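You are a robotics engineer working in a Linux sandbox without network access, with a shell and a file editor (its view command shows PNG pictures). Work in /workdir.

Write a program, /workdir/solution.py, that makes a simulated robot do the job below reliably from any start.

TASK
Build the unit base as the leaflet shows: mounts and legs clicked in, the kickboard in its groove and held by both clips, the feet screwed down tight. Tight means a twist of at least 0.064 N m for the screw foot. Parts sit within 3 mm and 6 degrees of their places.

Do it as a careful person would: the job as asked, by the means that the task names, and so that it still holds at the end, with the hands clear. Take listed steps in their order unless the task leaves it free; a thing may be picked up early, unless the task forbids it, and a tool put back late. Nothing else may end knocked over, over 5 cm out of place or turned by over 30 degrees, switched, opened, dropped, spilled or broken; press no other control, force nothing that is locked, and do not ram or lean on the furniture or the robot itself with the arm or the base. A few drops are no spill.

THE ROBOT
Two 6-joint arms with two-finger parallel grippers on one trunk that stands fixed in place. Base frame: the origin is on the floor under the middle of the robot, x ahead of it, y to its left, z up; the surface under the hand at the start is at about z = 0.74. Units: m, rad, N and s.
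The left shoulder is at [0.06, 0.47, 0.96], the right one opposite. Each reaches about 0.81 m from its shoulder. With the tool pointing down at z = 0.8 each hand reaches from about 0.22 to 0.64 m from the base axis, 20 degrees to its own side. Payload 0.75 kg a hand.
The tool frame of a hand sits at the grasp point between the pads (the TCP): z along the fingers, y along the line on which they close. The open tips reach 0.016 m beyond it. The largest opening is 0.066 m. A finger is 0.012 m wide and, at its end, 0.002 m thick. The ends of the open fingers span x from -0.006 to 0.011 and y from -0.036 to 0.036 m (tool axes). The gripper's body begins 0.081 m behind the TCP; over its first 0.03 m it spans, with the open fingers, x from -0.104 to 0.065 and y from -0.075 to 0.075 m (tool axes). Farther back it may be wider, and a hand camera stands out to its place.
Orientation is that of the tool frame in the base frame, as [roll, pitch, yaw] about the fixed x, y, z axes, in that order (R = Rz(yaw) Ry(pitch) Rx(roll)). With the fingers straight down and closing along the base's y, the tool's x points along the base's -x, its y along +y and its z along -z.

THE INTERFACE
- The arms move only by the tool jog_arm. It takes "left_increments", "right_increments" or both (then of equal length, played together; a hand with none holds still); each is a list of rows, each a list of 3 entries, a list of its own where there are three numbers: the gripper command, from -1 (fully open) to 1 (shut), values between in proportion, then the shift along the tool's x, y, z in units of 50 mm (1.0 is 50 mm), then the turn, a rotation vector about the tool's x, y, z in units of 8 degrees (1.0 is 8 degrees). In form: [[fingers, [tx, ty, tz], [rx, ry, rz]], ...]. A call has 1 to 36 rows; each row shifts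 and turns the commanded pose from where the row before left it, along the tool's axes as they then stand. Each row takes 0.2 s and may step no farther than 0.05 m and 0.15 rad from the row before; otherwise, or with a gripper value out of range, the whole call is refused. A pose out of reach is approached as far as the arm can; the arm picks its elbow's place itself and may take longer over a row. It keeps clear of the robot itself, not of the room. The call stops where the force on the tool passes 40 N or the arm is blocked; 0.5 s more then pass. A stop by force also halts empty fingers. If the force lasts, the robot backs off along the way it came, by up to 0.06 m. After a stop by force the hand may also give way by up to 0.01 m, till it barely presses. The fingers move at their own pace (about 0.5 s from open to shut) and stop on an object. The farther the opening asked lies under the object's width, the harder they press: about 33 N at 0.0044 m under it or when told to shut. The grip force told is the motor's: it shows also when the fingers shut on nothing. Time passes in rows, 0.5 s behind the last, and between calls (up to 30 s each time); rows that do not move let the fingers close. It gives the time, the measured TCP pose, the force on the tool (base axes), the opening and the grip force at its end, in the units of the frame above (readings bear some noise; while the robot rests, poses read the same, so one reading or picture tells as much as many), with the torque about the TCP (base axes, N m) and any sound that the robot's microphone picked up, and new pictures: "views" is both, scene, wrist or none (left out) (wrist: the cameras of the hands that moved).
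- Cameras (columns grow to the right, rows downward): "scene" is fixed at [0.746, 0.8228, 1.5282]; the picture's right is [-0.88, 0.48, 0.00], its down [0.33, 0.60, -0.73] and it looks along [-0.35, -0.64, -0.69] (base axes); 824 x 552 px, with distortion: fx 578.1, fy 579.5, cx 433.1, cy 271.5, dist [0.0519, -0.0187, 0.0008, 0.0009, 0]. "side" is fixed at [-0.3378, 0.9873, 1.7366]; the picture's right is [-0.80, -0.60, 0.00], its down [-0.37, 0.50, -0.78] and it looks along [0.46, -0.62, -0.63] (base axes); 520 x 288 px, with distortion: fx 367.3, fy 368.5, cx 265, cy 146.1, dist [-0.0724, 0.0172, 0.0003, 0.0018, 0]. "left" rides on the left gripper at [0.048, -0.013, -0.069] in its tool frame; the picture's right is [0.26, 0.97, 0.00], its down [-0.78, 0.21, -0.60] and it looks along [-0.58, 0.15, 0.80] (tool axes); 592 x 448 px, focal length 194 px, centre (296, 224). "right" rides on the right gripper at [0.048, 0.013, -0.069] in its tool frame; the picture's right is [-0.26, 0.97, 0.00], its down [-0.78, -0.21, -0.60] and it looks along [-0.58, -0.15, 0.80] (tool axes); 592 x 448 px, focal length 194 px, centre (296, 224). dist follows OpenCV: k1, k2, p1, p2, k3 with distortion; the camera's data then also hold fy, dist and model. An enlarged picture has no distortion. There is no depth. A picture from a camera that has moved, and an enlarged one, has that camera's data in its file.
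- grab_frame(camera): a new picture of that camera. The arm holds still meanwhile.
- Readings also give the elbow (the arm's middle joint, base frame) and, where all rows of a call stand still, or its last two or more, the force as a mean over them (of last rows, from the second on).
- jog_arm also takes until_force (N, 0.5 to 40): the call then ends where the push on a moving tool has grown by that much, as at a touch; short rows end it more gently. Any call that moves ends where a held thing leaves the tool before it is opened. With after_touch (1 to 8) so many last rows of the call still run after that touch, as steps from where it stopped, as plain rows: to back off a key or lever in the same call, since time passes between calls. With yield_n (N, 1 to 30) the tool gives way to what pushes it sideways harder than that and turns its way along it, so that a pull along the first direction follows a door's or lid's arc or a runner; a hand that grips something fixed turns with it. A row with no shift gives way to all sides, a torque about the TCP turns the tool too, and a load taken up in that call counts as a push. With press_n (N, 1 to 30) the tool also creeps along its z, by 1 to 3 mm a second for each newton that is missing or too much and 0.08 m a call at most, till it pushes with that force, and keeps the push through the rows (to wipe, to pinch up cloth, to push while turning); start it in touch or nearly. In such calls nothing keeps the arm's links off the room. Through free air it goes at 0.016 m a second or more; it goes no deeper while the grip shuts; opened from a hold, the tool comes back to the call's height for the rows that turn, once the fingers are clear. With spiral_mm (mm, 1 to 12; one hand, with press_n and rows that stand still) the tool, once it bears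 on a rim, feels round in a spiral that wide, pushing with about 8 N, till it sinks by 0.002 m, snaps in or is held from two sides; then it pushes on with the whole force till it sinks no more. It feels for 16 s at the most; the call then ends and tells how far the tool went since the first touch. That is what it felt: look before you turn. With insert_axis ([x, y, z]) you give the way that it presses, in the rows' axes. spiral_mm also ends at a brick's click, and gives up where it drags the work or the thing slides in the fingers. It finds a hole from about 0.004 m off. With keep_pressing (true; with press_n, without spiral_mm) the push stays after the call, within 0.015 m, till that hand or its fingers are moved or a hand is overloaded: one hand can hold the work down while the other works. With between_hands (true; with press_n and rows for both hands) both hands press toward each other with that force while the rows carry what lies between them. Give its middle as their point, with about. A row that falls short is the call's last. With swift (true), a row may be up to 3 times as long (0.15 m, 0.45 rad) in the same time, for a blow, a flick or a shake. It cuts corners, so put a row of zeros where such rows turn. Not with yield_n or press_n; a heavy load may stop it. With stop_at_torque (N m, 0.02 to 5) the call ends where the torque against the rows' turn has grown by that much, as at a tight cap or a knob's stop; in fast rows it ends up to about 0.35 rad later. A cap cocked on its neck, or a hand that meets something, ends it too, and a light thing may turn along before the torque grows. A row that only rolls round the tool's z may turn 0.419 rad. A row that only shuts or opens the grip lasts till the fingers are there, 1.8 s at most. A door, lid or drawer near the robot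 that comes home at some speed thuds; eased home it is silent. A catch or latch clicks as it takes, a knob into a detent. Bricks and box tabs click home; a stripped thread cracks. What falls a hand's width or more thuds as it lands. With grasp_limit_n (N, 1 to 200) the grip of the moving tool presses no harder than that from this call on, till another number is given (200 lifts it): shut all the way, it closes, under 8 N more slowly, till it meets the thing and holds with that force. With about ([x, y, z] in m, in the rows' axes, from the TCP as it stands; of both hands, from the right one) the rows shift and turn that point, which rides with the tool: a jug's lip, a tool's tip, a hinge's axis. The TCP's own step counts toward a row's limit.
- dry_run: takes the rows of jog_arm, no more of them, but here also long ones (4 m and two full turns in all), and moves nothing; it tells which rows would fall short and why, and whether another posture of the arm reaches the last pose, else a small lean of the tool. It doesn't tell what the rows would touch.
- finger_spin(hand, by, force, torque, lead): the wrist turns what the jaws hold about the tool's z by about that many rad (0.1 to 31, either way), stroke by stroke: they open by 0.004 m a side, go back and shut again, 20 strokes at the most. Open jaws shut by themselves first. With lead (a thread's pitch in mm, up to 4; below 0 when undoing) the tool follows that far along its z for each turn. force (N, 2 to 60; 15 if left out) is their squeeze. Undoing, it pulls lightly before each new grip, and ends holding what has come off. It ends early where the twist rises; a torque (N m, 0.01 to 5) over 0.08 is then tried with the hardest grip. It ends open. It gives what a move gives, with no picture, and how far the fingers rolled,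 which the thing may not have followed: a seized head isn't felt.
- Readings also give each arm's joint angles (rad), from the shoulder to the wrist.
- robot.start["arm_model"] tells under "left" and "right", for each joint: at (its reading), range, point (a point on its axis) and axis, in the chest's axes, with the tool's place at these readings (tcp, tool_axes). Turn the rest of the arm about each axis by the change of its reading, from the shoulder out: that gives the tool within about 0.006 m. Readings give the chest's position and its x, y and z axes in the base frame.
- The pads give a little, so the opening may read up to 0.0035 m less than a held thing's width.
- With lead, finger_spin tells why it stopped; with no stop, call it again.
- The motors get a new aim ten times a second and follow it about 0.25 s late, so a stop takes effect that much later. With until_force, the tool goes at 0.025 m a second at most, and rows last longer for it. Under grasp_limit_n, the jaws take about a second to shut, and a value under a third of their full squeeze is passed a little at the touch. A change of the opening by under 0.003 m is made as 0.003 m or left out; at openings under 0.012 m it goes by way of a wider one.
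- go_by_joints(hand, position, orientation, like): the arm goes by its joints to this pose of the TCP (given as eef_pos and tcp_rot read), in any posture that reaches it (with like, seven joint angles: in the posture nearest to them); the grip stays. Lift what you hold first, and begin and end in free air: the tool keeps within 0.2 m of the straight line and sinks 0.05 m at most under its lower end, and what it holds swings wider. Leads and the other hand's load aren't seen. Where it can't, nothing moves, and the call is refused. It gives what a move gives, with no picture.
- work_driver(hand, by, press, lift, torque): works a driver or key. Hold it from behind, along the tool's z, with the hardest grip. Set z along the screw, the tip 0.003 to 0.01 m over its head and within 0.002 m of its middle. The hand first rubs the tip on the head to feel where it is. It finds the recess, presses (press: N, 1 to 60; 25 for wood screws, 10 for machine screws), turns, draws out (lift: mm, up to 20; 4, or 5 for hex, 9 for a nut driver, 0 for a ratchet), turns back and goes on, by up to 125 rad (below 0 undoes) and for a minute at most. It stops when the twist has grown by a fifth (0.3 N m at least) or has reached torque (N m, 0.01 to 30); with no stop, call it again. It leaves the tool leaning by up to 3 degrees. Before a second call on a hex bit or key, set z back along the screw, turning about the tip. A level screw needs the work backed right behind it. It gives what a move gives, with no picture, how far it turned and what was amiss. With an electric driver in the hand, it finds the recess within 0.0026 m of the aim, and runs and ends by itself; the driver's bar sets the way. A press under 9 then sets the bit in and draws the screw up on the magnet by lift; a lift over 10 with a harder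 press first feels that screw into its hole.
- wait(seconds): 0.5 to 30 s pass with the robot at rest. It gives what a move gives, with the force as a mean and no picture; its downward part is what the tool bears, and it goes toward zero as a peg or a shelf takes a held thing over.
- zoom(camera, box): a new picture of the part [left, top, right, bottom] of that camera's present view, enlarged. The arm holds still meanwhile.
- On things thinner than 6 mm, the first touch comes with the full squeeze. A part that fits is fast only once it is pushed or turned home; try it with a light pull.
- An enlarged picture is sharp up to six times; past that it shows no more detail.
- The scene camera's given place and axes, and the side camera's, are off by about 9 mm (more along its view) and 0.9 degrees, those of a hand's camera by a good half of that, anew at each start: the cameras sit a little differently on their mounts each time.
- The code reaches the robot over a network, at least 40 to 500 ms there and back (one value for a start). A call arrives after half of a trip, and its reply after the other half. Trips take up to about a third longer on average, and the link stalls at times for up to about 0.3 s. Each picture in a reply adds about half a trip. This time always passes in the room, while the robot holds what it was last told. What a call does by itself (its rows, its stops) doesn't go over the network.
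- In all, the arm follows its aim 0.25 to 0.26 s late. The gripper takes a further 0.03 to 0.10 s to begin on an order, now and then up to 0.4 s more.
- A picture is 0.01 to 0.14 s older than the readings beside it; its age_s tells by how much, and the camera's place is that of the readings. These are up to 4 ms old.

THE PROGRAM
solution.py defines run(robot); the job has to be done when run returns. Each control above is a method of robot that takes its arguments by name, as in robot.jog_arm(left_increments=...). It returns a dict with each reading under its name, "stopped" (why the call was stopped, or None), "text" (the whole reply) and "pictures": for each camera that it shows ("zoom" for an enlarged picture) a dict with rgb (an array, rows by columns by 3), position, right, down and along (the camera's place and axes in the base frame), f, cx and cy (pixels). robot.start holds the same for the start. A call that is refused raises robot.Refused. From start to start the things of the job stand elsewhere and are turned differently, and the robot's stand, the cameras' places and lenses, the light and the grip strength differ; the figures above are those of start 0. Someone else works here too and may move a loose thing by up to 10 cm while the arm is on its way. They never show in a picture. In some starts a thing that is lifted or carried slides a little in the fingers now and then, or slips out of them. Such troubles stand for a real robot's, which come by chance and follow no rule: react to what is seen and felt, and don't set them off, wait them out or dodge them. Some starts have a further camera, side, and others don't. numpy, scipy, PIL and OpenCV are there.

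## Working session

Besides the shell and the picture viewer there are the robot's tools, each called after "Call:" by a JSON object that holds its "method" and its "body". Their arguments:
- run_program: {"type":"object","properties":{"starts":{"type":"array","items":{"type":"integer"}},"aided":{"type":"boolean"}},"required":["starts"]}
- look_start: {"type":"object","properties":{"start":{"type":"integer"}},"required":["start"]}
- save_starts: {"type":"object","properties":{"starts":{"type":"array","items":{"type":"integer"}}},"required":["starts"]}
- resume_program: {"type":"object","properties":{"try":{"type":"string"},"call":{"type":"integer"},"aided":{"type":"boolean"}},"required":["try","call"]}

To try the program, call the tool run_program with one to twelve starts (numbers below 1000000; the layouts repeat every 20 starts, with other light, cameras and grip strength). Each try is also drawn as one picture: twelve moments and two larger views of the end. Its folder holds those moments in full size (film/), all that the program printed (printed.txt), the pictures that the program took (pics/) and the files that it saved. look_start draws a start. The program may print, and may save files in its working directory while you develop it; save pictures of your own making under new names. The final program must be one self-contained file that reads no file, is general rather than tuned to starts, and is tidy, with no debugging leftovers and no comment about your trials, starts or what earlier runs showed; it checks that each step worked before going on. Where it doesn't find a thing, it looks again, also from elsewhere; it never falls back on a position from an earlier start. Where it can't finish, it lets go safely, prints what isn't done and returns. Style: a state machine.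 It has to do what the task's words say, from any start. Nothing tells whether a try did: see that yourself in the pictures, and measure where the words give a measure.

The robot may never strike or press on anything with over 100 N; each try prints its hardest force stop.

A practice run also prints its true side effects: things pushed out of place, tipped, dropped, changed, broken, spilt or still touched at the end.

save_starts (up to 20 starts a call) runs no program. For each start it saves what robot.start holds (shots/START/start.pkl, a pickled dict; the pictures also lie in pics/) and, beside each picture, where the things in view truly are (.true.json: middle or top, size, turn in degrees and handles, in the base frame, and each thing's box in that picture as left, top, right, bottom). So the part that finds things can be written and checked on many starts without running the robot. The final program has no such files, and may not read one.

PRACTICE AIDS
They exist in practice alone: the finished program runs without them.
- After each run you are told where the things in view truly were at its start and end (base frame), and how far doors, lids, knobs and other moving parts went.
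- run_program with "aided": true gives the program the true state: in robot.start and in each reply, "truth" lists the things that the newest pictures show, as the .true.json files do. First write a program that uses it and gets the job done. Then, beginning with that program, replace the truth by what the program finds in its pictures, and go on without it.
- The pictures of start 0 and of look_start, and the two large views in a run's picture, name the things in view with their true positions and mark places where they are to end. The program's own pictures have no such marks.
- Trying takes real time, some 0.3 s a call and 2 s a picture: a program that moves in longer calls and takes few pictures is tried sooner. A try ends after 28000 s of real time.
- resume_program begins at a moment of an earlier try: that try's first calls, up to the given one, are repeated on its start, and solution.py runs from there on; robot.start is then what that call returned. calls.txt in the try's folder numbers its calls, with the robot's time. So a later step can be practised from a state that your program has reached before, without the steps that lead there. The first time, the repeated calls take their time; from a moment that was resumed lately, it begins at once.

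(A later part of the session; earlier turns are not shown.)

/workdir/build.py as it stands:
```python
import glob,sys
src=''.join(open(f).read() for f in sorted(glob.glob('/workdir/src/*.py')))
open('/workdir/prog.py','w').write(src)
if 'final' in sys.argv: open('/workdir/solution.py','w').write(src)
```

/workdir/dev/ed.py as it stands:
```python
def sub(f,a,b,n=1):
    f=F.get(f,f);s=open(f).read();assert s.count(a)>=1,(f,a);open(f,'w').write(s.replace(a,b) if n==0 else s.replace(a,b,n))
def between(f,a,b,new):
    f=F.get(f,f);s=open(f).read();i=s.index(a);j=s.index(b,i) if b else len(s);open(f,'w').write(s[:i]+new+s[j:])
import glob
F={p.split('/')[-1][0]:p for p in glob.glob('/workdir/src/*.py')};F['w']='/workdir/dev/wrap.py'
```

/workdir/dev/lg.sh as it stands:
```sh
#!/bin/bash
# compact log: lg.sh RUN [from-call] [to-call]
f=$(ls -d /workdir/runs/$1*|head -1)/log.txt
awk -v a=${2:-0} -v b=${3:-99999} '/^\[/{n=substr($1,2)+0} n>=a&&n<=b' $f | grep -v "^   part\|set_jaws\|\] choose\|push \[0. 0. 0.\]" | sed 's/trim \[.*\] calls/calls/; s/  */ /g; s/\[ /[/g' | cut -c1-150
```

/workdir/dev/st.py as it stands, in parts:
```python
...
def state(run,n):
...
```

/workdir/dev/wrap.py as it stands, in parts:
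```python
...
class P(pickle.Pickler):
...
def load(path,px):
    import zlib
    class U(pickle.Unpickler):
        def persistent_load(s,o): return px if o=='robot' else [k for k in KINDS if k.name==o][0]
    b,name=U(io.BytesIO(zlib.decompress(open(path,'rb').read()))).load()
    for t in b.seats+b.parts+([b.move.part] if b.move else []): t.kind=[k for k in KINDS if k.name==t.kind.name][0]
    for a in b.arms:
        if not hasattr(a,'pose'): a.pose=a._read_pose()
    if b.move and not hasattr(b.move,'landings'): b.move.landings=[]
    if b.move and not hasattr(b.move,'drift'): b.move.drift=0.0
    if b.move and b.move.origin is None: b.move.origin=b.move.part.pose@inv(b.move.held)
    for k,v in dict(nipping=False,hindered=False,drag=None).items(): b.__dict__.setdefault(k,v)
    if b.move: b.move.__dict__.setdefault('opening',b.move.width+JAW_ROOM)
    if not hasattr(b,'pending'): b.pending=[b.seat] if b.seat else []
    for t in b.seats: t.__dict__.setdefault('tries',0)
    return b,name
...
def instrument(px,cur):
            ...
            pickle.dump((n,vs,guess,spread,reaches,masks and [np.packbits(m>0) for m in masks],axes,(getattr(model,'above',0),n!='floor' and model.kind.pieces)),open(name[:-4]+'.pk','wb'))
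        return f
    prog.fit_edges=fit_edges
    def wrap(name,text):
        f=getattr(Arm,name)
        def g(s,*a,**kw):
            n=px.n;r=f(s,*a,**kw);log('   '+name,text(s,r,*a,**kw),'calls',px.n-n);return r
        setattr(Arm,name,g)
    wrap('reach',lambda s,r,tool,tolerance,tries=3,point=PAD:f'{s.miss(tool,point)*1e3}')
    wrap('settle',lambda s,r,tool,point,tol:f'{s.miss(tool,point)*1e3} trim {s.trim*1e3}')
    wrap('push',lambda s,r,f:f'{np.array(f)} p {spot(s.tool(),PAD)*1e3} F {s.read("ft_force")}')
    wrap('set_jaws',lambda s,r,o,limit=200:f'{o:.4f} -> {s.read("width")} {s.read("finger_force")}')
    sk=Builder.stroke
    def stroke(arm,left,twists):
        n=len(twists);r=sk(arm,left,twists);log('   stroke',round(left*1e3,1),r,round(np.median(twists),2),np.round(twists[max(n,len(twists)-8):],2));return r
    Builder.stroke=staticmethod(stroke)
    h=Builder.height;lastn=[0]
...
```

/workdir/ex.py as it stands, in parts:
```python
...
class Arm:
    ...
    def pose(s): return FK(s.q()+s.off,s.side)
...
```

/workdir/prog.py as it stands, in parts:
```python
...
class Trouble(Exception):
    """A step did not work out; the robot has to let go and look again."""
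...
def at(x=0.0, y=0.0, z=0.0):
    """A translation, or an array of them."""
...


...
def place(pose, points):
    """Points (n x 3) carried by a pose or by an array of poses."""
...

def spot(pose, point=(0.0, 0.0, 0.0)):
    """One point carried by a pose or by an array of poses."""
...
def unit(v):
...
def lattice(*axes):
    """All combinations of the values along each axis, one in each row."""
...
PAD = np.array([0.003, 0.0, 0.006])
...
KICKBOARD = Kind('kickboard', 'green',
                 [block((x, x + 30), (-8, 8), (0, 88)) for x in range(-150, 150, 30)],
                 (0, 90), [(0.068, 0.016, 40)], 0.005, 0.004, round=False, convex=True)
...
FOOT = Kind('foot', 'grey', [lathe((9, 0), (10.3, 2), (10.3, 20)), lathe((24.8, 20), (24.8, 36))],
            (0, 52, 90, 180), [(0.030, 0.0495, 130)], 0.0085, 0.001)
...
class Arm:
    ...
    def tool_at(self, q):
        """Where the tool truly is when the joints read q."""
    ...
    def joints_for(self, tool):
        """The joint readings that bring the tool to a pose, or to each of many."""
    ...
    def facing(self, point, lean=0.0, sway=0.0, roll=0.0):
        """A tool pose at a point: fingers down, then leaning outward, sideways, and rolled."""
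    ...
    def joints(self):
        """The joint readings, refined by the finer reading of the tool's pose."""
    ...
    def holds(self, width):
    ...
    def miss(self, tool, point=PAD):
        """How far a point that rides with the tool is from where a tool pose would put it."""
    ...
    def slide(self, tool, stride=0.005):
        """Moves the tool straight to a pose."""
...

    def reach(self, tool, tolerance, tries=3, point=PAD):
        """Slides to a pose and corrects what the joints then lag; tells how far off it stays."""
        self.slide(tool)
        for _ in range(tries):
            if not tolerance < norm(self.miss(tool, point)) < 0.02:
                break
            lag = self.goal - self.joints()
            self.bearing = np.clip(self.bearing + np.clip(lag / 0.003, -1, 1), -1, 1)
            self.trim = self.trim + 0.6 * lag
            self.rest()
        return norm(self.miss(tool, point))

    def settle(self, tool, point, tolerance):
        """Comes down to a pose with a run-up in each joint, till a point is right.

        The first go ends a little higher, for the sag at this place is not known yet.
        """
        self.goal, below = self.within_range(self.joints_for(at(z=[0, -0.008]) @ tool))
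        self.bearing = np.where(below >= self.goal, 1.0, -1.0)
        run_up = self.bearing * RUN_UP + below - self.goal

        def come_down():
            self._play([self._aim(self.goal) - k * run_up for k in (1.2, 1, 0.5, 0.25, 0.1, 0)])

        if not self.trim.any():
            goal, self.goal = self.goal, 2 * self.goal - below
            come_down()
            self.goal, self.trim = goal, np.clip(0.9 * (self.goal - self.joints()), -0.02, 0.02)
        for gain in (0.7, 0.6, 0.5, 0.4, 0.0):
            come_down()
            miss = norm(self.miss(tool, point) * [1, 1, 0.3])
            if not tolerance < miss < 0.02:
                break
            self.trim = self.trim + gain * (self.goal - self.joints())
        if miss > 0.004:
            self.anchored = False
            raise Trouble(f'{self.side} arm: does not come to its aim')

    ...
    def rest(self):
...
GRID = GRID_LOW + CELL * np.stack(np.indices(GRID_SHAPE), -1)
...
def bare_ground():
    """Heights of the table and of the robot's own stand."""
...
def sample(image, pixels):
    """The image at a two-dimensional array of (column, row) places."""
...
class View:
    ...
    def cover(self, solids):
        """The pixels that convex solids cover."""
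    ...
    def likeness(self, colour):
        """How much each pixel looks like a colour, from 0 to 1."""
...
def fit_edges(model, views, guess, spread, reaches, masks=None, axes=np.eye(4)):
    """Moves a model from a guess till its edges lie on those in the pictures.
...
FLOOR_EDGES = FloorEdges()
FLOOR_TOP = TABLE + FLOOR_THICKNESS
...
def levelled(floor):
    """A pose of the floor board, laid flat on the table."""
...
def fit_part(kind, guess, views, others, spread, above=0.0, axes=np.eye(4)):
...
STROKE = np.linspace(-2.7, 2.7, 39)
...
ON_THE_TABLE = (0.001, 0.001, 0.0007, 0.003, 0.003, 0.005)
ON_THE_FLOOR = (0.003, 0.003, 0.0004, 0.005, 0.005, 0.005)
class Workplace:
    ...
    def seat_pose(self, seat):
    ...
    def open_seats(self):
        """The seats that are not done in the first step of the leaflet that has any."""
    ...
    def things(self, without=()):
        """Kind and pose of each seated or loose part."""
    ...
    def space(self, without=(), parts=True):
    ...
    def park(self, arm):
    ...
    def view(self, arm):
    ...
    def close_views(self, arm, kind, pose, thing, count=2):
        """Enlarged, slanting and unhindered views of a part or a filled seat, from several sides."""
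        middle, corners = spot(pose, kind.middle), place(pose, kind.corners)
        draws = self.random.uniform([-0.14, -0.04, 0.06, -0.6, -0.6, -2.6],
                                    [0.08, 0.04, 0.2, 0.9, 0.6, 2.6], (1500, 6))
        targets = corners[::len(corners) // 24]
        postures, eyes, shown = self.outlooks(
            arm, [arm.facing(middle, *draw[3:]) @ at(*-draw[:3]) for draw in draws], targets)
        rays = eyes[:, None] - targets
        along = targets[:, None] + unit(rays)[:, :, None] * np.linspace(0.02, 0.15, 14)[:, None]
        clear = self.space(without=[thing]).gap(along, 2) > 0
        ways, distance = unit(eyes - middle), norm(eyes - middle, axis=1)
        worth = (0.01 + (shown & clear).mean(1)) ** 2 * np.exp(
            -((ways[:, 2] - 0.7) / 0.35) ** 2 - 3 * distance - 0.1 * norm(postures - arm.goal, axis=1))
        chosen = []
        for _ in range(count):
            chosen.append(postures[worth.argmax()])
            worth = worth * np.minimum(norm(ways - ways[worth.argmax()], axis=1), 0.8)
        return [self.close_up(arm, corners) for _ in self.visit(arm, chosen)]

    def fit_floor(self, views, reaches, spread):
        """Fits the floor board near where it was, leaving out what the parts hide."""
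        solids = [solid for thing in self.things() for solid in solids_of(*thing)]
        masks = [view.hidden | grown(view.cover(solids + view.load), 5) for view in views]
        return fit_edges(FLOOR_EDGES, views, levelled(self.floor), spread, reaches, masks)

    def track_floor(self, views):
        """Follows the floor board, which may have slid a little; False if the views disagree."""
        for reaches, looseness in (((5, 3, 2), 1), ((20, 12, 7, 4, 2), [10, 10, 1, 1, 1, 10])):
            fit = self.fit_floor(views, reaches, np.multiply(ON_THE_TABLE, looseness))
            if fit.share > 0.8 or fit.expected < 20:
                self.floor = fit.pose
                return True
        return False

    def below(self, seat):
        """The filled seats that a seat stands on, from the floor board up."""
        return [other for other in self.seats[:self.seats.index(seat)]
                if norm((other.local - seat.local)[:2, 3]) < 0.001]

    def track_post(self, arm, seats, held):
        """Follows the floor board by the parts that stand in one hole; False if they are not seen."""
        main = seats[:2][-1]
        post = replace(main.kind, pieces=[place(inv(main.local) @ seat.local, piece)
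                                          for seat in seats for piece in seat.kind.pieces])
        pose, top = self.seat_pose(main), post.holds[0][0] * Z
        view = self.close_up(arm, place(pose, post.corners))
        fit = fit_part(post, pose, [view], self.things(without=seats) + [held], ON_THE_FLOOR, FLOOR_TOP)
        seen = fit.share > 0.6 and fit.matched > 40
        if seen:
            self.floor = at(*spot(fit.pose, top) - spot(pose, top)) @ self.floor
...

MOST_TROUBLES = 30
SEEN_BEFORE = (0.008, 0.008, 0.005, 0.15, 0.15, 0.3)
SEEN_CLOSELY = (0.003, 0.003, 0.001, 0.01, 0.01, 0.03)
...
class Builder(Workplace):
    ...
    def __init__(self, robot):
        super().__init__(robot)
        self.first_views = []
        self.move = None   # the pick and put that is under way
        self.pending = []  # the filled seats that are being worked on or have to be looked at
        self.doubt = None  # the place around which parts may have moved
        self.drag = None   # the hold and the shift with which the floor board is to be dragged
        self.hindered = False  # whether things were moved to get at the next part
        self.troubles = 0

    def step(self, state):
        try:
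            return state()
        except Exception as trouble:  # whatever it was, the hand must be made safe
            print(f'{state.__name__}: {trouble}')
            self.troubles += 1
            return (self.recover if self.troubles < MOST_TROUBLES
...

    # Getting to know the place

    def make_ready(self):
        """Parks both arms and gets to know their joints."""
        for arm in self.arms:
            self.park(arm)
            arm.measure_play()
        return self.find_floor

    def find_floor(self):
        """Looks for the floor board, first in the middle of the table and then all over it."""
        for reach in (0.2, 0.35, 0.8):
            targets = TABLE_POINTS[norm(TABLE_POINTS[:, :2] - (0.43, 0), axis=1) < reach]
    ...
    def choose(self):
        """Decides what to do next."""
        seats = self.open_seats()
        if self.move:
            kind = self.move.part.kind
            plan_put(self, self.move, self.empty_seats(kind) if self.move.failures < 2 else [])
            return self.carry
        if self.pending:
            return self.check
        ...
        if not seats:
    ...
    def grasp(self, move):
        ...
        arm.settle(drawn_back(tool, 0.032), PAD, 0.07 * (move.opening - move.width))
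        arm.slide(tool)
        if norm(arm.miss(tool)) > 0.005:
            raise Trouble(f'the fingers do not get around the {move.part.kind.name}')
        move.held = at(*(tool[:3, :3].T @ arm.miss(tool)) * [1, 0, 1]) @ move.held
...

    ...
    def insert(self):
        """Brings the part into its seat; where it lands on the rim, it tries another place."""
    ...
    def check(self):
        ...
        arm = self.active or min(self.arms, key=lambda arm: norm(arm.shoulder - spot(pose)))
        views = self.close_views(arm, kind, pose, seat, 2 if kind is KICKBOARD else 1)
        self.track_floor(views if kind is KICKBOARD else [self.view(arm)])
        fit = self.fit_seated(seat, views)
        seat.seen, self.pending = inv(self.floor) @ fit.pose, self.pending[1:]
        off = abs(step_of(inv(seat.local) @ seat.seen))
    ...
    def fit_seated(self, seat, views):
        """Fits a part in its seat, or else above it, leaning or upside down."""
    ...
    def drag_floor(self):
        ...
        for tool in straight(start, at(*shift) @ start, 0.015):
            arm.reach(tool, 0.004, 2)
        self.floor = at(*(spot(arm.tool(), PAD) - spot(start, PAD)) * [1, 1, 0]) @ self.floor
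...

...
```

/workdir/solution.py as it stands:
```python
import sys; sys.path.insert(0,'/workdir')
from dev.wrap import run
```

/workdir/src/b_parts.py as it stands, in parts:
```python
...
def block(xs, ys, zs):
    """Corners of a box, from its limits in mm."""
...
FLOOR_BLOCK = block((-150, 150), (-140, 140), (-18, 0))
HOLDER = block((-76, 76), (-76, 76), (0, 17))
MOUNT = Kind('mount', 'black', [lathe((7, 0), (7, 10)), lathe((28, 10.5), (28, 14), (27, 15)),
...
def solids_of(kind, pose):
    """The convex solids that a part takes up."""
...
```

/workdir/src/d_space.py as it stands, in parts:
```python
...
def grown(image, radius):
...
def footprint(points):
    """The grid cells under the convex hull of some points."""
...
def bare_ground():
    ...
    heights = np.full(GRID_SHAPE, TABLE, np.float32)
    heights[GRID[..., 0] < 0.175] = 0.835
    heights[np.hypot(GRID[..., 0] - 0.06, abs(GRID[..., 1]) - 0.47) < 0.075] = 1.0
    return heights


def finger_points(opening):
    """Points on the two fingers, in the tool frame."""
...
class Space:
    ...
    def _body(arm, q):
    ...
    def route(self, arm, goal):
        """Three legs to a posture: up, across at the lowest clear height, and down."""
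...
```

```bash
cd /workdir && export OMP_NUM_THREADS=1 && bash dev/lg.sh 035_start132 380 440; cat > dev/route2.py <<'EOF'
import sys; sys.path.insert(0,'/workdir')
from dev.st import *
b=state(sys.argv[1],int(sys.argv[2]));b2=state(sys.argv[1],int(sys.argv[3]))
arm=b.active;a2=[a for a in b2.arms if a.side==arm.side][0]
print(arm.side,arm.opening,arm.goal,a2.goal,spot(b.floor),spot(b2.floor))
S=b.space();up,ac,dn=S.route(arm,a2.goal);print(len(up),len(ac),len(dn))
for name,p in (('up',up[::2]),('across',ac[::3]),('down',dn[::2])):
    for q in p:
        T=arm.tool_at(q)
        print(name,(spot(T)*1e3).round(0),'gap fingers',round(1e3*S.gap(place(T,finger_points(arm.opening)),7),1),'body',round(1e3*S.gap(S._body(arm,q),7),1),q.round(2))
print('open',S.gap(place(arm.tool_at(a2.goal),finger_points(0.066)),7))
EOF
python3 dev/route2.py 035_start132 459 465
```

```text
[380 t684 r632 c71] examine right leg at [242. -94. 758.] tilt 89 lean 31/60 w 0.032 -> station tilt 0[0. 80. 0.]
 fit f0391_29_examine_leg 383 0.87 d [-0.4 -0.1 -0.1] [0. -0.1 -13.2]
 fit f0391_30_examine_leg 323 0.75 d [0.2 -0.2 0.1] [0. -0.2 -1.6]
[391 t711 r650 c72] pick left leg at [242. -94. 758.] tilt 89 lean 32/59 w 0.032 -> station tilt 0[-90. 10. 0.]
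 fit f0398_31_pick_leg 177 0.92 d [0.3 -0.6 0. ] [0.1 -0. -0. ]
 settle [-0.06 -0.45 1.27] calls 2
[404 t740 r669 c72] carry left leg at [241. -94. 757.] tilt 90 lean 32/59 w 0.032 -> station tilt 0[-90. 10. 0.]
 fit f0409_32_carry_leg 128 0.99 d [-0.3 0.1 -0.6] [-0. 0.9 0.3]
 fit f0410_33_carry_floor 0 0.00 d [-0. 0. 0.] [0. 0. -0.]
[410 t752 r683 c73] set_down 
 settle [0.45 -0.14 -0.2 ] calls 2
 height -0.3 xy [0.6 -0.6] F [-3.9 4.6 2.1]
[413 t757 r688 c73] release 
[417 t762 r692 c73] examine left leg at [401. 226. 758.] tilt 0 lean 0/0 w 0.032 -> seat[-100. -68. 4.]
 fit f0427_34_examine_leg 361 0.82 d [1. 0.4 -1.2] [-0.2 0.3 1.1]
 fit f0427_35_examine_leg 288 0.67 d [-0.7 0.4 1.2] [0.1 0.3 -0.6]
[427 t780 r704 c74] pick left leg at [400. 226. 757.] tilt 0 lean 0/0 w 0.032 -> seat[-100. -68. 4.]
 fit f0433_36_pick_leg 175 0.97 d [-0.1 0.2 1. ] [0. -0.1 0. ]
 settle [-0.65 -0.69 -0.69] calls 2
[439 t801 r718 c74] carry left leg at [400. 226. 758.] tilt 0 lean 0/0 w 0.032 -> seat[-100. -68. 4.]
 fit f0444_37_carry_leg 129 1.00 d [-0.7 -0.4 0.8] [0.6 0.2 0.1]
 fit f0445_38_carry_floor 203 1.00 d [0.1 0.1 -0.7] [0.1 0. 0. ]
 fit f0446_39_carry_mount 180 0.99 d [-0. 0.1 0.1] [-0. 0. -0.]
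left 0.04870000000000001 [-0.7   0.18  2.02 -0.07  0.94  0.03] [-1.08  0.47  1.62  0.3   1.29 -0.27] [0.39 0.14 0.76] [0.38 0.12 0.76]
4 11 4
up [326. 236. 868.] gap fingers 5.5 body 101.8 [-0.7   0.18  2.02 -0.07  0.94  0.03]
up [326. 236. 889.] gap fingers 27.1 body 123.3 [-0.7   0.14  2.   -0.07  1.    0.03]
across [326. 236. 900.] gap fingers 37.9 body 134.1 [-0.7   0.12  1.98 -0.07  1.04  0.03]
across [324. 209. 899.] gap fingers 39.2 body 114.2 [-0.81  0.21  1.86  0.04  1.14 -0.05]
across [320. 180. 899.] gap fingers 119.8 body 118.4 [-0.93  0.3   1.74  0.15  1.24 -0.13]
across [313. 150. 899.] gap fingers 118.0 body 156.2 [-1.04  0.4   1.62  0.26  1.34 -0.21]
down [310. 139. 900.] gap fingers 117.8 body 156.3 [-1.08  0.43  1.58  0.3   1.37 -0.24]
down [310. 139. 879.] gap fingers 96.8 body 135.3 [-1.08  0.46  1.61  0.3   1.32 -0.26]
open 0.08297363656200651
```

View /workdir/runs/035_start132/film/05_820s.png

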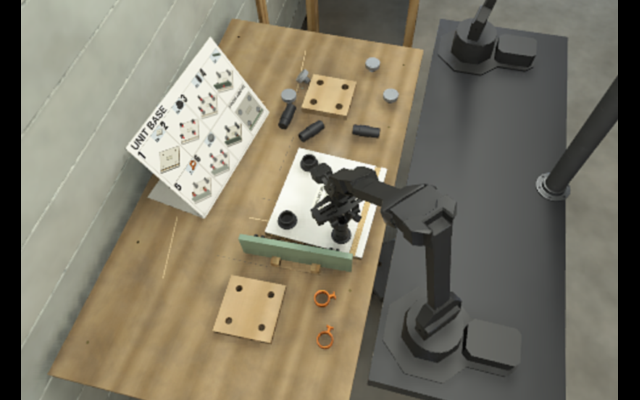

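```bash
cd /workdir && bash dev/lg.sh 035_start130 370 394; bash dev/lg.sh 035_start133 1405 1428; bash dev/lg.sh 035_start138 355 381; grep -h "^   set_jaws 0.0000" runs/035*/log.txt | awk '{print $4}' | sort | uniq -c | sort -k2 | awk '{printf "%s:%s ",$2,$1}'
```

```text
[383 t695 r625 c70] examine left mount at [743. 562. 740.] tilt 0 lean 29/29 w 0.041 -> seat[-100. -68. -10.]
 fit f0392_29_examine_mount 378 0.96 d [0.5 0.6 -0.6] [-0.4 0.3 0.6]
[392 t715 r638 c71] pick left mount at [744. 562. 740.] tilt 0 lean 29/29 w 0.041 -> seat[-100. -68. -10.]
 fit f0398_30_pick_mount 197 0.98 d [0.6 -0.2 -0.1] [0.3 0.2 0.2]
 settle [-0.31 0.1 -2.77] calls 2
!! pick: the fingers do not get around the mount
[1415 t2674 r2259 c112] examine right foot at [293. -415. 741.] tilt 0 lean 30/29 w 0.050 -> seat[-100. -68. 81.]
 fit f1426_66_examine_foot 285 0.81 d [0.2 -0.2 -1.5] [-0.1 0.1 5. ]
 fit f1426_67_examine_foot 159 0.45 d [-0.7 0.2 -4.3] [-3.2 -3. -2.9]
[1426 t2699 r2277 c113] pick right foot at [293. -416. 739.] tilt 0 lean 30/29 w 0.050 -> seat[-100. -68. 81.]
 fit f1432_68_pick_foot 174 0.85 d [-0.7 1. -0.7] [-0.8 -0.4 -0. ]
 settle [0.41 -0.01 2.64] calls 2
!! pick: the fingers do not get around the foot
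[356 t670 r617 c68] press 
 push [-0. -0. -12.] p [384.06 -140.8 776.19] F [3.7 3.2 9.7] calls 1
 * 358 ['heard: snap'] None
 push [-0. -0. -17.] p [384.41 -140.82 774.98] F [-0.4 0. 15.2] calls 1
[358 t672 r620 c68] release 
[362 t678 r625 c68] check 
 fit f0368_24_check_floor 210 1.00 d [0. -0.5 -1.6] [-0.1 0.1 0. ]
 fit f0368_25_check_mount 99 0.92 d [0.4 0.4 0.1] [-1.4 1.2 0.7]
[368 t685 r631 c69] examine left mount at [714. 298. 739.] tilt 0 lean 29/29 w 0.041 -> station tilt 0[-0. 10. 0.]
 fit f0379_26_examine_mount 360 0.93 d [-0.6 -0.3 0.8] [0.6 0.3 -2. ]
[379 t711 r648 c70] pick left mount at [713. 298. 739.] tilt 0 lean 29/29 w 0.041 -> station tilt 0[0. 10. 0.]
 fit f0385_27_pick_mount 196 0.97 d [0.2 0.1 0. ] [-0.2 0. 0.4]
 settle [-0.64 -0.06 -1.93] calls 3
!! pick: the fingers do not get around the mount
0.0155:1 0.0156:4 0.0158:4 0.016:1 0.0296:1 0.0297:1 0.03:1 0.0301:1 0.0302:1 0.0303:1 0.0305:3 0.0306:3 0.0307:10 0.0308:12 0.0309:8 0.031:12 0.0311:1 0.0312:3 0.0343:1 0.0344:3 0.0345:4 0.0386:1 0.0388:1 0.0395:1 0.0396:1 0.0397:3 0.0398:9 0.0399:6 0.04:5 0.0401:2 0.0403:4 0.0404:1 0.0405:3 0.0406:1 0.0407:8 0.0408:2 0.0409:1 0.041:2 0.0479:7 0.048:3 0.0481:3 0.0482:2 0.0483:6 0.0484:7 0.0485:24 0.0486:24 0.0487:8 0.0488:11 0.0489:4 0.049:20 0.0491:3 
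```

```bash
cd /workdir && cp -r src old/src_035 && cat > dev/e1.py <<'EOF'
from ed import *
# the robot's stand hides the board's near edge
sub('b',"HOLDER = block(","ROBOT_STAND = block((-300, 175), (-900, 900), (740, 835))\nHOLDER = block(")
sub('d',"    heights[GRID[..., 0] < 0.175] = 0.835\n","    heights[footprint(ROBOT_STAND)] = ROBOT_STAND[:, 2].max()\n")
between('h',"    def fit_floor(","    def below(",'''    def fit_floor(self, views, reaches, spread):
        """Fits the floor board near where it was, leaving out what other things hide."""
        solids = [ROBOT_STAND] + [solid for thing in self.things() for solid in solids_of(*thing)]
        masks = [view.hidden | grown(view.cover(solids + view.load), 5) for view in views]
        return fit_edges(FLOOR_EDGES, views, levelled(self.floor), spread, reaches, masks)

    def track_floor(self, views):
        """Follows the floor board, which may have slid; gives the fit, or None if there is none."""
        for reaches, looseness in (((5, 3, 2), 1), ((20, 12, 7, 4, 2), [10, 10, 1, 1, 1, 10])):
            fit = self.fit_floor(views, reaches, np.multiply(ON_THE_TABLE, looseness))
            if fit.share > 0.8 or fit.expected < 20:
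                self.floor = fit.pose
                return fit
        return None

    def views_of_seat(self, arm, seat):
        """Close views of a filled seat; of the kickboard, such as show the board's sides too."""
        if seat.kind is not KICKBOARD:
            views = self.close_views(arm, seat.kind, self.seat_pose(seat), seat, 1)
            self.track_floor([self.view(arm)])
            return views
        views = []
        for _ in range(4):
            views = views[-1:] + self.close_views(arm, KICKBOARD, self.seat_pose(seat), seat)
            fit = self.track_floor(views)
            if fit and fit.matched > 80 and fit.doubt[0, 0] < 0.00062 ** 2:
                return views
        raise Trouble('the floor board is not seen beside the kickboard')

''')
sub('h',"            views = views[-1:] + self.close_views(arm, KICKBOARD, self.seat_pose(seat), seat)\n","            views = self.close_views(arm, KICKBOARD, self.seat_pose(seat), seat)\n")
sub('h',"        views = []\n        for _ in range(4):","        for _ in range(5):")
sub('k','''        views = self.close_views(arm, kind, pose, seat, 2 if kind is KICKBOARD else 1)
        self.track_floor(views if kind is KICKBOARD else [self.view(arm)])
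        fit = self.fit_seated(seat, views)
''','''        fit = self.fit_seated(seat, self.views_of_seat(arm, seat))
''')
# grasp
between('c',"    def reach(","    def settle(",'''    def reach(self, tool, least, most):
        """Slides to a pose and corrects a lag within limits; tells how far off the tool stays."""
        self.slide(tool)
        for _ in range(2):
            if not least < norm(self.miss(tool)) < most:
                break
            lag = self.goal - self.joints()
            self.bearing = np.clip(self.bearing + np.clip(lag / 0.003, -1, 1), -1, 1)
            self.trim = self.trim + 0.6 * lag
            self.rest()
        return norm(self.miss(tool))

''')
sub('k',"arm.reach(tool, 0.004, 2)","arm.reach(tool, 0.004, 0.02)")
sub('k',"""        arm.slide(tool)
        if norm(arm.miss(tool)) > 0.005:
""","""        if arm.reach(tool, 0.004, 0.009) > 0.005:
""")
sub('w',"wrap('reach',lambda s,r,tool,tolerance,tries=3,point=PAD:f'{s.miss(tool,point)*1e3}')","wrap('reach',lambda s,r,tool,a,b:f'{s.miss(tool)*1e3}')")
# patience
sub('k',"MOST_TROUBLES = 30\n","MOST_TROUBLES, MOST_STEPS = 30, 1200\n")
between('k',"        self.troubles = 0\n","    # Getting to know",'''        self.troubles = self.steps = 0

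    def step(self, state):
        """Runs one state and gives the next; after trouble, that is the recovery."""
        self.steps += 1
        try:
            return state()
        except Exception as trouble:  # whatever it was, the hand must be made safe
            print(f'{state.__name__}: {trouble}')
            self.troubles += 1
            return self.recover if self.troubles < MOST_TROUBLES + 4 else None

    def is_spent(self):
        return self.troubles >= MOST_TROUBLES or self.steps >= MOST_STEPS

''')
sub('k','''        """Parks both arms and gets to know their joints."""
''','''        """Parks both arms and gets to know their joints."""
        self.floor = None
''')
sub('k','''        seats = self.open_seats()
        if self.move:
''','''        seats = self.open_seats()
        if self.is_spent():
            return self.finish
        if self.move:
''')
sub('k','''            self.park(arm)
        return self.find_floor

    def finish(self):
        """Sets down what is still held, parks the arms and tells what is left to do."""''','''            self.park(arm)
        if self.is_spent():
            return self.finish
        return self.find_floor if self.first_views else self.make_ready

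    def finish(self):
        """Sets down what is still held, and parks the arms."""''')
sub('w',"hindered=False,drag=None","hindered=False,drag=None,steps=0")
EOF
cd dev && python3 e1.py && cd .. && python3 build.py && awk 'length>100{print FILENAME":"FNR": "$0}' src/*.py; df -h /workdir | tail -1; du -sh runs
```

```text
src/a_head.py:69:     return np.concatenate([pose[..., :3, 3], Rotation.from_matrix(pose[..., :3, :3]).as_rotvec()], -1)
src/c_arm.py:157:         return q + self.sag * [1, stretch, 1, 1, 1, 1] + self.trim + self.slack * self.bearing + give
src/e_view.py:232:         inner, outer = (sample(self.likeness[view], line + k * normals[:, None]) for k in (-2.5, 2.5))
src/g_plan.py:168:     corners = [place(pose, grips.kind.corners) for pose in (move.part.pose, move.origin @ move.held)]
src/g_plan.py:184:         options.append((costs.min() + 8 * norm(np.cross(lever, unit(shift))[2]) - 3 * lever @ unit(shift),
src/g_plan.py:211:     return np.r_[arm.joints_for(arm.facing(spot(foot) + (FOOT.holds[0][0] + PAD[2]) * Z))[:5], STROKE[0]]
src/h_robot.py:109:         """A tool pose near a given one, from which a point is seen from above, clear of the load."""
src/h_robot.py:149:         """Enlarged, slanting and unhindered views of a part or a filled seat, from several sides."""
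src/h_robot.py:161:             -((ways[:, 2] - 0.7) / 0.35) ** 2 - 3 * distance - 0.1 * norm(postures - arm.goal, axis=1))
src/h_robot.py:202:         """Follows the floor board by the parts that stand in one hole; False if they are not seen."""
src/h_robot.py:208:         fit = fit_part(post, pose, [view], self.things(without=seats) + [held], ON_THE_FLOOR, FLOOR_TOP)
src/k_builder.py:12: SLIPS = [(0, 0), (0.007, 0), (0.014, 0), *lattice([0], (0.2, -0.2, 0.45, -0.45, 0.7, -0.7, 0.9, -0.9))]
/dev/vda        252G   11G   71G  14% /
9.2G	runs
```

```bash
cd /workdir && cat > dev/e2.py <<'EOF'
from ed import *
sub('a',"    return np.concatenate([pose[..., :3, 3], Rotation.from_matrix(pose[..., :3, :3]).as_rotvec()], -1)\n",
"    turn = Rotation.from_matrix(pose[..., :3, :3]).as_rotvec()\n    return np.concatenate([pose[..., :3, 3], turn], -1)\n")
sub('c',"        return q + self.sag * [1, stretch, 1, 1, 1, 1] + self.trim + self.slack * self.bearing + give\n",
"        sag = self.sag * [1, stretch, 1, 1, 1, 1]\n        return q + sag + self.trim + self.slack * self.bearing + give\n")
sub('e',"        inner, outer = (sample(self.likeness[view], line + k * normals[:, None]) for k in (-2.5, 2.5))\n",
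"        likeness = self.likeness[view]\n        inner, outer = (sample(likeness, line + k * normals[:, None]) for k in (-2.5, 2.5))\n")
sub('g',"""    corners = [place(pose, grips.kind.corners) for pose in (move.part.pose, move.origin @ move.held)]
    back = at(z=corners[0][:, 2].min() - corners[1][:, 2].min()) @ move.origin
""","""    lowest = place(np.array([move.part.pose, move.origin @ move.held]), grips.kind.corners).min(1)
    back = at(z=lowest[0, 2] - lowest[1, 2]) @ move.origin
""")
sub('g',"""        options.append((costs.min() + 8 * norm(np.cross(lever, unit(shift))[2]) - 3 * lever @ unit(shift),
""","""        swing = 8 * abs(np.cross(lever, unit(shift))[2]) - 3 * lever @ unit(shift)
        options.append((costs.min() + swing,
""")
sub('g',"    return np.r_[arm.joints_for(arm.facing(spot(foot) + (FOOT.holds[0][0] + PAD[2]) * Z))[:5], STROKE[0]]\n",
"    tool = arm.facing(spot(foot) + (FOOT.holds[0][0] + PAD[2]) * Z)\n    return np.r_[arm.joints_for(tool)[:5], STROKE[0]]\n")
sub('h','"""A tool pose near a given one, from which a point is seen from above, clear of the load."""','"""A tool pose near a given one, from which a point is seen from above, past the load."""')
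sub('h','"""Enlarged, slanting and unhindered views of a part or a filled seat, from several sides."""','"""Enlarged, slanting and clear views of a part or a filled seat, from several sides."""')
sub('h',"""        worth = (0.01 + (shown & clear).mean(1)) ** 2 * np.exp(
            -((ways[:, 2] - 0.7) / 0.35) ** 2 - 3 * distance - 0.1 * norm(postures - arm.goal, axis=1))
""","""        cost = ((ways[:, 2] - 0.7) / 0.35) ** 2 + 3 * distance
        cost += 0.1 * norm(postures - arm.goal, axis=1)
        worth = (0.01 + (shown & clear).mean(1)) ** 2 * np.exp(-cost)
""")
sub('h','"""Follows the floor board by the parts that stand in one hole; False if they are not seen."""','"""Follows the floor board by the parts that stand in one hole; False if none is seen."""')
sub('h',"        fit = fit_part(post, pose, [view], self.things(without=seats) + [held], ON_THE_FLOOR, FLOOR_TOP)\n",
"        others = self.things(without=seats) + [held]\n        fit = fit_part(post, pose, [view], others, ON_THE_FLOOR, FLOOR_TOP)\n")
sub('k',"SLIPS = [(0, 0), (0.007, 0), (0.014, 0), *lattice([0], (0.2, -0.2, 0.45, -0.45, 0.7, -0.7, 0.9, -0.9))]\n",
"SLIPS = ([(drop, 0) for drop in (0, 0.007, 0.014)]\n         + [(0, sign * turn) for turn in (0.2, 0.45, 0.7, 0.9) for sign in (1, -1)])\n")
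EOF
cd dev && python3 e2.py && cd .. && python3 build.py && awk 'length>100{print FILENAME":"FNR": "$0}' src/*.py; export OMP_NUM_THREADS=1; python3 -c "
from prog import *
h=bare_ground();print(GRID[...,0][h[:,360]>0.8,360].max(), h.dtype)"; timeout 500 python3 dev/plan.py 0 111 2>&1 | cut -c1-150 | tail -70; cat solution.py
```

```text
0.17500000000000002 float32
0 19s Ml0/0 SHIFT(-25,20) Ml0/0 Ml0/0 Ml10/10 Lr0/0 Lr30/60>0 Ll0/0 Lr0/0>90t Lr30/60>0 Ll0/0 Lr20s19/0>90t Ll30/60>0 Ll10/10 SHIFT(-7,-52) SHIFT(-5,-
111 36s Ml0/0 SHIFT(-45,10) SHIFT(-45,10) Ml0/0 Ml10/10 Ml40/40 Lr31/60>0t Lr0/0 Lr30/60>0 Ll0/0 Lr20/20>90t Ll40/50>0 Ll0/0 ROOM ROOMn Fr30/30>0t Lr4
import sys; sys.path.insert(0,'/workdir')
from dev.wrap import run
```

Call:
{"method": "run_program", "body": {"starts": [148,155,140,143,144,145]}}

```text
start 148: the program ran to its end; ended at 2990 s after 1756 calls; force stops 0; side effects: none; picture: runs/036_start148/film.png
truly, at the start (base frame, m): unit floor middle [0.361, 0.108, 0.749], turned -92.0 degrees; kickboard middle [0.383, 0.327, 0.789], turned -179.0 degrees; kickboard clip middle [0.243, 0.519, 0.748], turned 71.0 degrees; kickboard clip middle [0.237, 0.389, 0.748], turned 112.0 degrees; leg mount middle [0.407, 0.503, 0.764], turned -90.0 degrees; unit leg middle [0.289, -0.085, 0.758], turned 176.0 degrees; screw foot middle [0.449, -0.402, 0.758], turned 124.0 degrees; leg mount middle [0.407, 0.417, 0.764], turned -90.0 degrees; unit leg middle [0.284, -0.162, 0.758], turned -6.0 degrees; screw foot middle [0.263, -0.241, 0.758], turned -105.0 degrees; leg mount middle [0.658, 0.573, 0.757], turned 167.0 degrees; unit leg middle [0.388, -0.122, 0.758], turned -68.0 degrees; screw foot middle [0.607, -0.213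, 0.758], turned -179.0 degrees; leg mount middle [0.604, 0.444, 0.757], turned -129.0 degrees; unit leg middle [0.598, -0.125, 0.758], turned 179.0 degrees; screw foot middle [0.272, -0.336, 0.758], turned -134.0 degrees
truly, at the end (base frame, m): unit floor middle [0.334, 0.013, 0.749], turned -90.0 degrees; kickboard middle [0.226, 0.014, 0.797], turned -90.0 degrees; kickboard clip middle [0.258, -0.087, 0.822], turned -90.0 degrees; kickboard clip middle [0.259, 0.113, 0.822], turned -91.0 degrees; leg mount middle [0.266, -0.087, 0.765], turned -157.0 degrees; unit leg middle [0.266, -0.087, 0.805], turned 22.0 degrees; screw foot middle [0.266, -0.087, 0.845], turned 160.0 degrees; leg mount middle [0.424, 0.113, 0.765], turned -114.0 degrees; unit leg middle [0.266, 0.113, 0.805], turned -30.0 degrees; screw foot middle [0.424, 0.113, 0.845], turned 17.0 degrees; leg mount middle [0.424, -0.087, 0.765], turned 117.0 degrees; unit leg middle [0.424, 0.113, 0.805], turned -101.0 degrees; screw foot middle [0.266, 0.113, 0.845], turned -165.0 degrees; leg mount middle [0.266, 0.113, 0.765], turned 69.0 degrees; unit leg middle [0.424, -0.087, 0.805], turned -58.0 degrees; screw foot middle [0.424, -0.087, 0.845], turned -99.0 degrees
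done 15/15 troubles 2 calls 1756 t 2990 real 2517 cpu 147

start 155: the program ran to its end; ended at 1433 s after 649 calls; force stops 0; side effects: lg socket is still touched; picture: runs/036_start155/film.png
truly, at the start (base frame, m): unit floor middle [0.412, 0.004, 0.749], turned -94.0 degrees; kickboard middle [0.46, 0.213, 0.789], turned -179.0 degrees; kickboard clip middle [0.294, 0.397, 0.748], turned -164.0 degrees; kickboard clip middle [0.322, 0.289, 0.748], turned -24.0 degrees; leg mount middle [0.424, 0.408, 0.757], turned 78.0 degrees; unit leg middle [0.289, -0.205, 0.782], turned -90.0 degrees; screw foot middle [0.377, -0.285, 0.758], turned 75.0 degrees; leg mount middle [0.559, 0.328, 0.764], turned -99.0 degrees; unit leg middle [0.373, -0.201, 0.782], turned -97.0 degrees; screw foot middle [0.273, -0.306, 0.758], turned -94.0 degrees; leg mount middle [0.658, 0.399, 0.764], turned -99.0 degrees; unit leg middle [0.452, -0.226, 0.782], turned -97.0 degrees; screw foot middle [0.642, -0.245, 0.758], turned 68.0 degrees; leg mount middle [0.644, 0.314, 0.764], turned -99.0 degrees; unit leg middle [0.535, -0.215, 0.758], turned 15.0 degrees; screw foot middle [0.604, -0.348, 0.758], turned -81.0 degrees
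truly, at the end (base frame, m): unit floor middle [0.412, 0.004, 0.749], turned -94.0 degrees; kickboard middle [0.46, 0.213, 0.789], turned -179.0 degrees; kickboard clip middle [0.294, 0.397, 0.748], turned -164.0 degrees; kickboard clip middle [0.322, 0.289, 0.748], turned -24.0 degrees; leg mount middle [0.351, 0.108, 0.765], turned 57.0 degrees; unit leg middle [0.289, -0.205, 0.782], turned -90.0 degrees; screw foot middle [0.377, -0.285, 0.758], turned 75.0 degrees; leg mount middle [0.559, 0.328, 0.764], turned -99.0 degrees; unit leg middle [0.373, -0.201, 0.782], turned -97.0 degrees; screw foot middle [0.273, -0.306, 0.758], turned -94.0 degrees; leg mount middle [0.659, 0.399, 0.764], turned -99.0 degrees; unit leg middle [0.452, -0.226, 0.782], turned -97.0 degrees; screw foot middle [0.642, -0.245, 0.758], turned 68.0 degrees; leg mount middle [0.644, 0.314, 0.764], turned -99.0 degrees; unit leg middle [0.535, -0.215, 0.758], turned 15.0 degrees; screw foot middle [0.604, -0.348, 0.758], turned -81.0 degrees
done 1/15 troubles 8 calls 649 t 1433 real 1111 cpu 200

start 140: the program ran to its end; ended at 3229 s after 1720 calls; force stops 0; side effects: none; picture: runs/036_start140/film.png
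truly, at the start (base frame, m): unit floor middle [0.391, 0.105, 0.749], turned -90.0 degrees; kickboard middle [0.398, 0.316, 0.789], turned 178.0 degrees; kickboard clip middle [0.386, 0.453, 0.748], turned -15.0 degrees; kickboard clip middle [0.259, 0.396, 0.748], turned 172.0 degrees; leg mount middle [0.365, 0.593, 0.757], turned 29.0 degrees; unit leg middle [0.261, -0.11, 0.758], turned -125.0 degrees; screw foot middle [0.609, -0.205, 0.758], turned 141.0 degrees; leg mount middle [0.478, 0.414, 0.764], turned -92.0 degrees; unit leg middle [0.366, -0.128, 0.782], turned -105.0 degrees; screw foot middle [0.519, -0.376, 0.758], turned 63.0 degrees; leg mount middle [0.567, 0.496, 0.764], turned -92.0 degrees; unit leg middle [0.467, -0.109, 0.758], turned -126.0 degrees; screw foot middle [0.301, -0.334, 0.758], turned -62.0 degrees; leg mount middle [0.564, 0.41, 0.764], turned -92.0 degrees; unit leg middle [0.586, -0.113, 0.758], turned 15.0 degrees; screw foot middle [0.294, -0.255, 0.758], turned -175.0 degrees
truly, at the end (base frame, m): unit floor middle [0.337, 0.012, 0.749], turned -86.0 degrees; kickboard middle [0.229, 0.006, 0.797], turned -86.0 degrees; kickboard clip middle [0.256, 0.107, 0.822], turned -87.0 degrees; kickboard clip middle [0.268, -0.092, 0.822], turned -86.0 degrees; leg mount middle [0.275, -0.092, 0.765], turned -54.0 degrees; unit leg middle [0.42, 0.117, 0.805], turned -68.0 degrees; screw foot middle [0.263, 0.107, 0.845], turned 169.0 degrees; leg mount middle [0.42, 0.117, 0.765], turned -94.0 degrees; unit leg middle [0.275, -0.092, 0.805], turned -80.0 degrees; screw foot middle [0.433, -0.083, 0.845], turned 101.0 degrees; leg mount middle [0.263, 0.107, 0.765], turned -141.0 degrees; unit leg middle [0.263,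 0.107, 0.805], turned -31.0 degrees; screw foot middle [0.42, 0.117, 0.845], turned -55.0 degrees; leg mount middle [0.433, -0.083, 0.765], turned -124.0 degrees; unit leg middle [0.433, -0.083, 0.805], turned 113.0 degrees; screw foot middle [0.275, -0.092, 0.845], turned -144.0 degrees
done 15/15 troubles 2 calls 1720 t 3229 real 2667 cpu 144

start 143: the program ran to its end; ended at 3060 s after 1730 calls; force stops 0; side effects: none; picture: runs/036_start143/film.png
truly, at the start (base frame, m): unit floor middle [0.379, 0.066, 0.749], turned -87.0 degrees; kickboard middle [0.412, 0.281, 0.789], turned 179.0 degrees; kickboard clip middle [0.237, 0.476, 0.748], turned 113.0 degrees; kickboard clip middle [0.265, 0.35, 0.748], turned -164.0 degrees; leg mount middle [0.396, 0.468, 0.764], turned -87.0 degrees; unit leg middle [0.267, -0.157, 0.758], turned 106.0 degrees; screw foot middle [0.578, -0.446, 0.758], turned 36.0 degrees; leg mount middle [0.401, 0.382, 0.764], turned -87.0 degrees; unit leg middle [0.35, -0.149, 0.758], turned 58.0 degrees; screw foot middle [0.626, -0.309, 0.758], turned -169.0 degrees; leg mount middle [0.631, 0.399, 0.757], turned 158.0 degrees; unit leg middle [0.42, -0.16, 0.758], turned -33.0 degrees; screw foot middle [0.278, -0.27, 0.758], turned -171.0 degrees; leg mount middle [0.487, 0.387, 0.764], turned -87.0 degrees; unit leg middle [0.582, -0.123, 0.758], turned -45.0 degrees; screw foot middle [0.671, -0.166, 0.758], turned 105.0 degrees
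truly, at the end (base frame, m): unit floor middle [0.34, 0.007, 0.749], turned -87.0 degrees; kickboard middle [0.233, 0.002, 0.797], turned -87.0 degrees; kickboard clip middle [0.271, -0.097, 0.822], turned -86.0 degrees; kickboard clip middle [0.26, 0.103, 0.822], turned -89.0 degrees; leg mount middle [0.267, 0.103, 0.765], turned -145.0 degrees; unit leg middle [0.278, -0.096, 0.805], turned -13.0 degrees; screw foot middle [0.436, -0.088, 0.845], turned 66.0 degrees; leg mount middle [0.278, -0.096, 0.765], turned -140.0 degrees; unit leg middle [0.424, 0.112, 0.805], turned -81.0 degrees; screw foot middle [0.267, 0.103, 0.845], turned -107.0 degrees; leg mount middle [0.436, -0.088, 0.765], turned 118.0 degrees; unit leg middle [0.267, 0.103, 0.805], turned -171.0 degrees; screw foot middle [0.278, -0.096, 0.845], turned -130.0 degrees; leg mount middle [0.424, 0.112, 0.765], turned -112.0 degrees; unit leg middle [0.436, -0.088, 0.805], turned 30.0 degrees; screw foot middle [0.424, 0.112, 0.845], turned 109.0 degrees
done 15/15 troubles 2 calls 1730 t 3060 real 2565 cpu 134

start 144: the program ran to its end; ended at 3094 s after 1786 calls; force stops 0; side effects: none; picture: runs/036_start144/film.png
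truly, at the start (base frame, m): unit floor middle [0.385, -0.044, 0.749], turned -92.0 degrees; kickboard middle [0.385, 0.16, 0.789], turned 174.0 degrees; kickboard clip middle [0.264, 0.437, 0.748], turned -19.0 degrees; kickboard clip middle [0.276, 0.273, 0.748], turned 44.0 degrees; leg mount middle [0.395, 0.384, 0.764], turned -97.0 degrees; unit leg middle [0.285, -0.305, 0.758], turned 174.0 degrees; screw foot middle [0.447, -0.563, 0.758], turned 34.0 degrees; leg mount middle [0.384, 0.298, 0.764], turned -97.0 degrees; unit leg middle [0.317, -0.236, 0.758], turned -176.0 degrees; screw foot middle [0.61, -0.351, 0.758], turned 25.0 degrees; leg mount middle [0.71, 0.283, 0.757], turned -101.0 degrees; unit leg middle [0.426, -0.258, 0.758], turned -35.0 degrees; screw foot middle [0.268, -0.426, 0.758], turned 28.0 degrees; leg mount middle [0.469, 0.287, 0.764], turned -97.0 degrees; unit leg middle [0.561, -0.271, 0.758], turned 174.0 degrees; screw foot middle [0.697, -0.344, 0.758], turned 35.0 degrees
truly, at the end (base frame, m): unit floor middle [0.34, -0.031, 0.749], turned -92.0 degrees; kickboard middle [0.232, -0.027, 0.797], turned -92.0 degrees; kickboard clip middle [0.262, -0.128, 0.822], turned -93.0 degrees; kickboard clip middle [0.268, 0.072, 0.822], turned -92.0 degrees; leg mount middle [0.427, -0.134, 0.765], turned 133.0 degrees; unit leg middle [0.427, -0.134, 0.805], turned 103.0 degrees; screw foot middle [0.427, -0.134, 0.845], turned 73.0 degrees; leg mount middle [0.433, 0.066, 0.765], turned -117.0 degrees; unit leg middle [0.269, -0.129, 0.805], turned 117.0 degrees; screw foot middle [0.205, -0.434, 0.758], turned -149.0 degrees; leg mount middle [0.269, -0.129, 0.765], turned -159.0 degrees; unit leg middle [0.275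, 0.071, 0.805], turned 131.0 degrees; screw foot middle [0.269, -0.129, 0.845], turned 35.0 degrees; leg mount middle [0.275, 0.071, 0.765], turned -107.0 degrees; unit leg middle [0.433, 0.066, 0.805], turned -23.0 degrees; screw foot middle [0.433, 0.066, 0.845], turned 28.0 degrees
done 14/15 troubles 8 calls 1786 t 3094 real 2650 cpu 223

start 145: the program ran to its end; ended at 3124 s after 1632 calls; force stops 0; side effects: none; picture: runs/036_start145/film.png
truly, at the start (base frame, m): unit floor middle [0.458, 0.101, 0.749], turned -90.0 degrees; kickboard middle [0.496, 0.313, 0.789], turned -177.0 degrees; kickboard clip middle [0.394, 0.608, 0.748], turned 109.0 degrees; kickboard clip middle [0.336, 0.401, 0.748], turned 127.0 degrees; leg mount middle [0.457, 0.503, 0.764], turned -90.0 degrees; unit leg middle [0.277, -0.193, 0.758], turned 108.0 degrees; screw foot middle [0.296, -0.322, 0.758], turned 174.0 degrees; leg mount middle [0.457, 0.417, 0.764], turned -90.0 degrees; unit leg middle [0.354, -0.159, 0.758], turned -103.0 degrees; screw foot middle [0.568, -0.385, 0.758], turned 96.0 degrees; leg mount middle [0.65, 0.535, 0.757], turned 131.0 degrees; unit leg middle [0.466, -0.139, 0.758], turned -3.0 degrees; screw foot middle [0.6, -0.194, 0.758], turned -73.0 degrees; leg mount middle [0.543, 0.417, 0.764], turned -90.0 degrees; unit leg middle [0.607, -0.099, 0.758], turned 60.0 degrees; screw foot middle [0.451, -0.424, 0.758], turned 130.0 degrees
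truly, at the end (base frame, m): unit floor middle [0.356, 0.013, 0.749], turned -90.0 degrees; kickboard middle [0.249, 0.013, 0.797], turned -90.0 degrees; kickboard clip middle [0.28, 0.113, 0.822], turned -90.0 degrees; kickboard clip middle [0.281, -0.087, 0.822], turned -90.0 degrees; leg mount middle [0.446, 0.114, 0.765], turned -118.0 degrees; unit leg middle [0.446, 0.114, 0.805], turned -175.0 degrees; screw foot middle [0.446, 0.114, 0.845], turned -174.0 degrees; leg mount middle [0.446, -0.086, 0.765], turned -36.0 degrees; unit leg middle [0.446, -0.086, 0.805], turned -42.0 degrees; screw foot middle [0.446, -0.086, 0.845], turned 140.0 degrees; leg mount middle [0.288, -0.087, 0.765], turned 61.0 degrees; unit leg middle [0.288, 0.113, 0.805], turned -174.0 degrees; screw foot middle [0.288, 0.113, 0.845], turned -26.0 degrees; leg mount middle [0.288, 0.113, 0.765], turned -129.0 degrees; unit leg middle [0.288, -0.087, 0.805], turned 17.0 degrees; screw foot middle [0.288, -0.087, 0.845], turned 170.0 degrees
done 15/15 troubles 1 calls 1632 t 3124 real 2583 cpu 124
```

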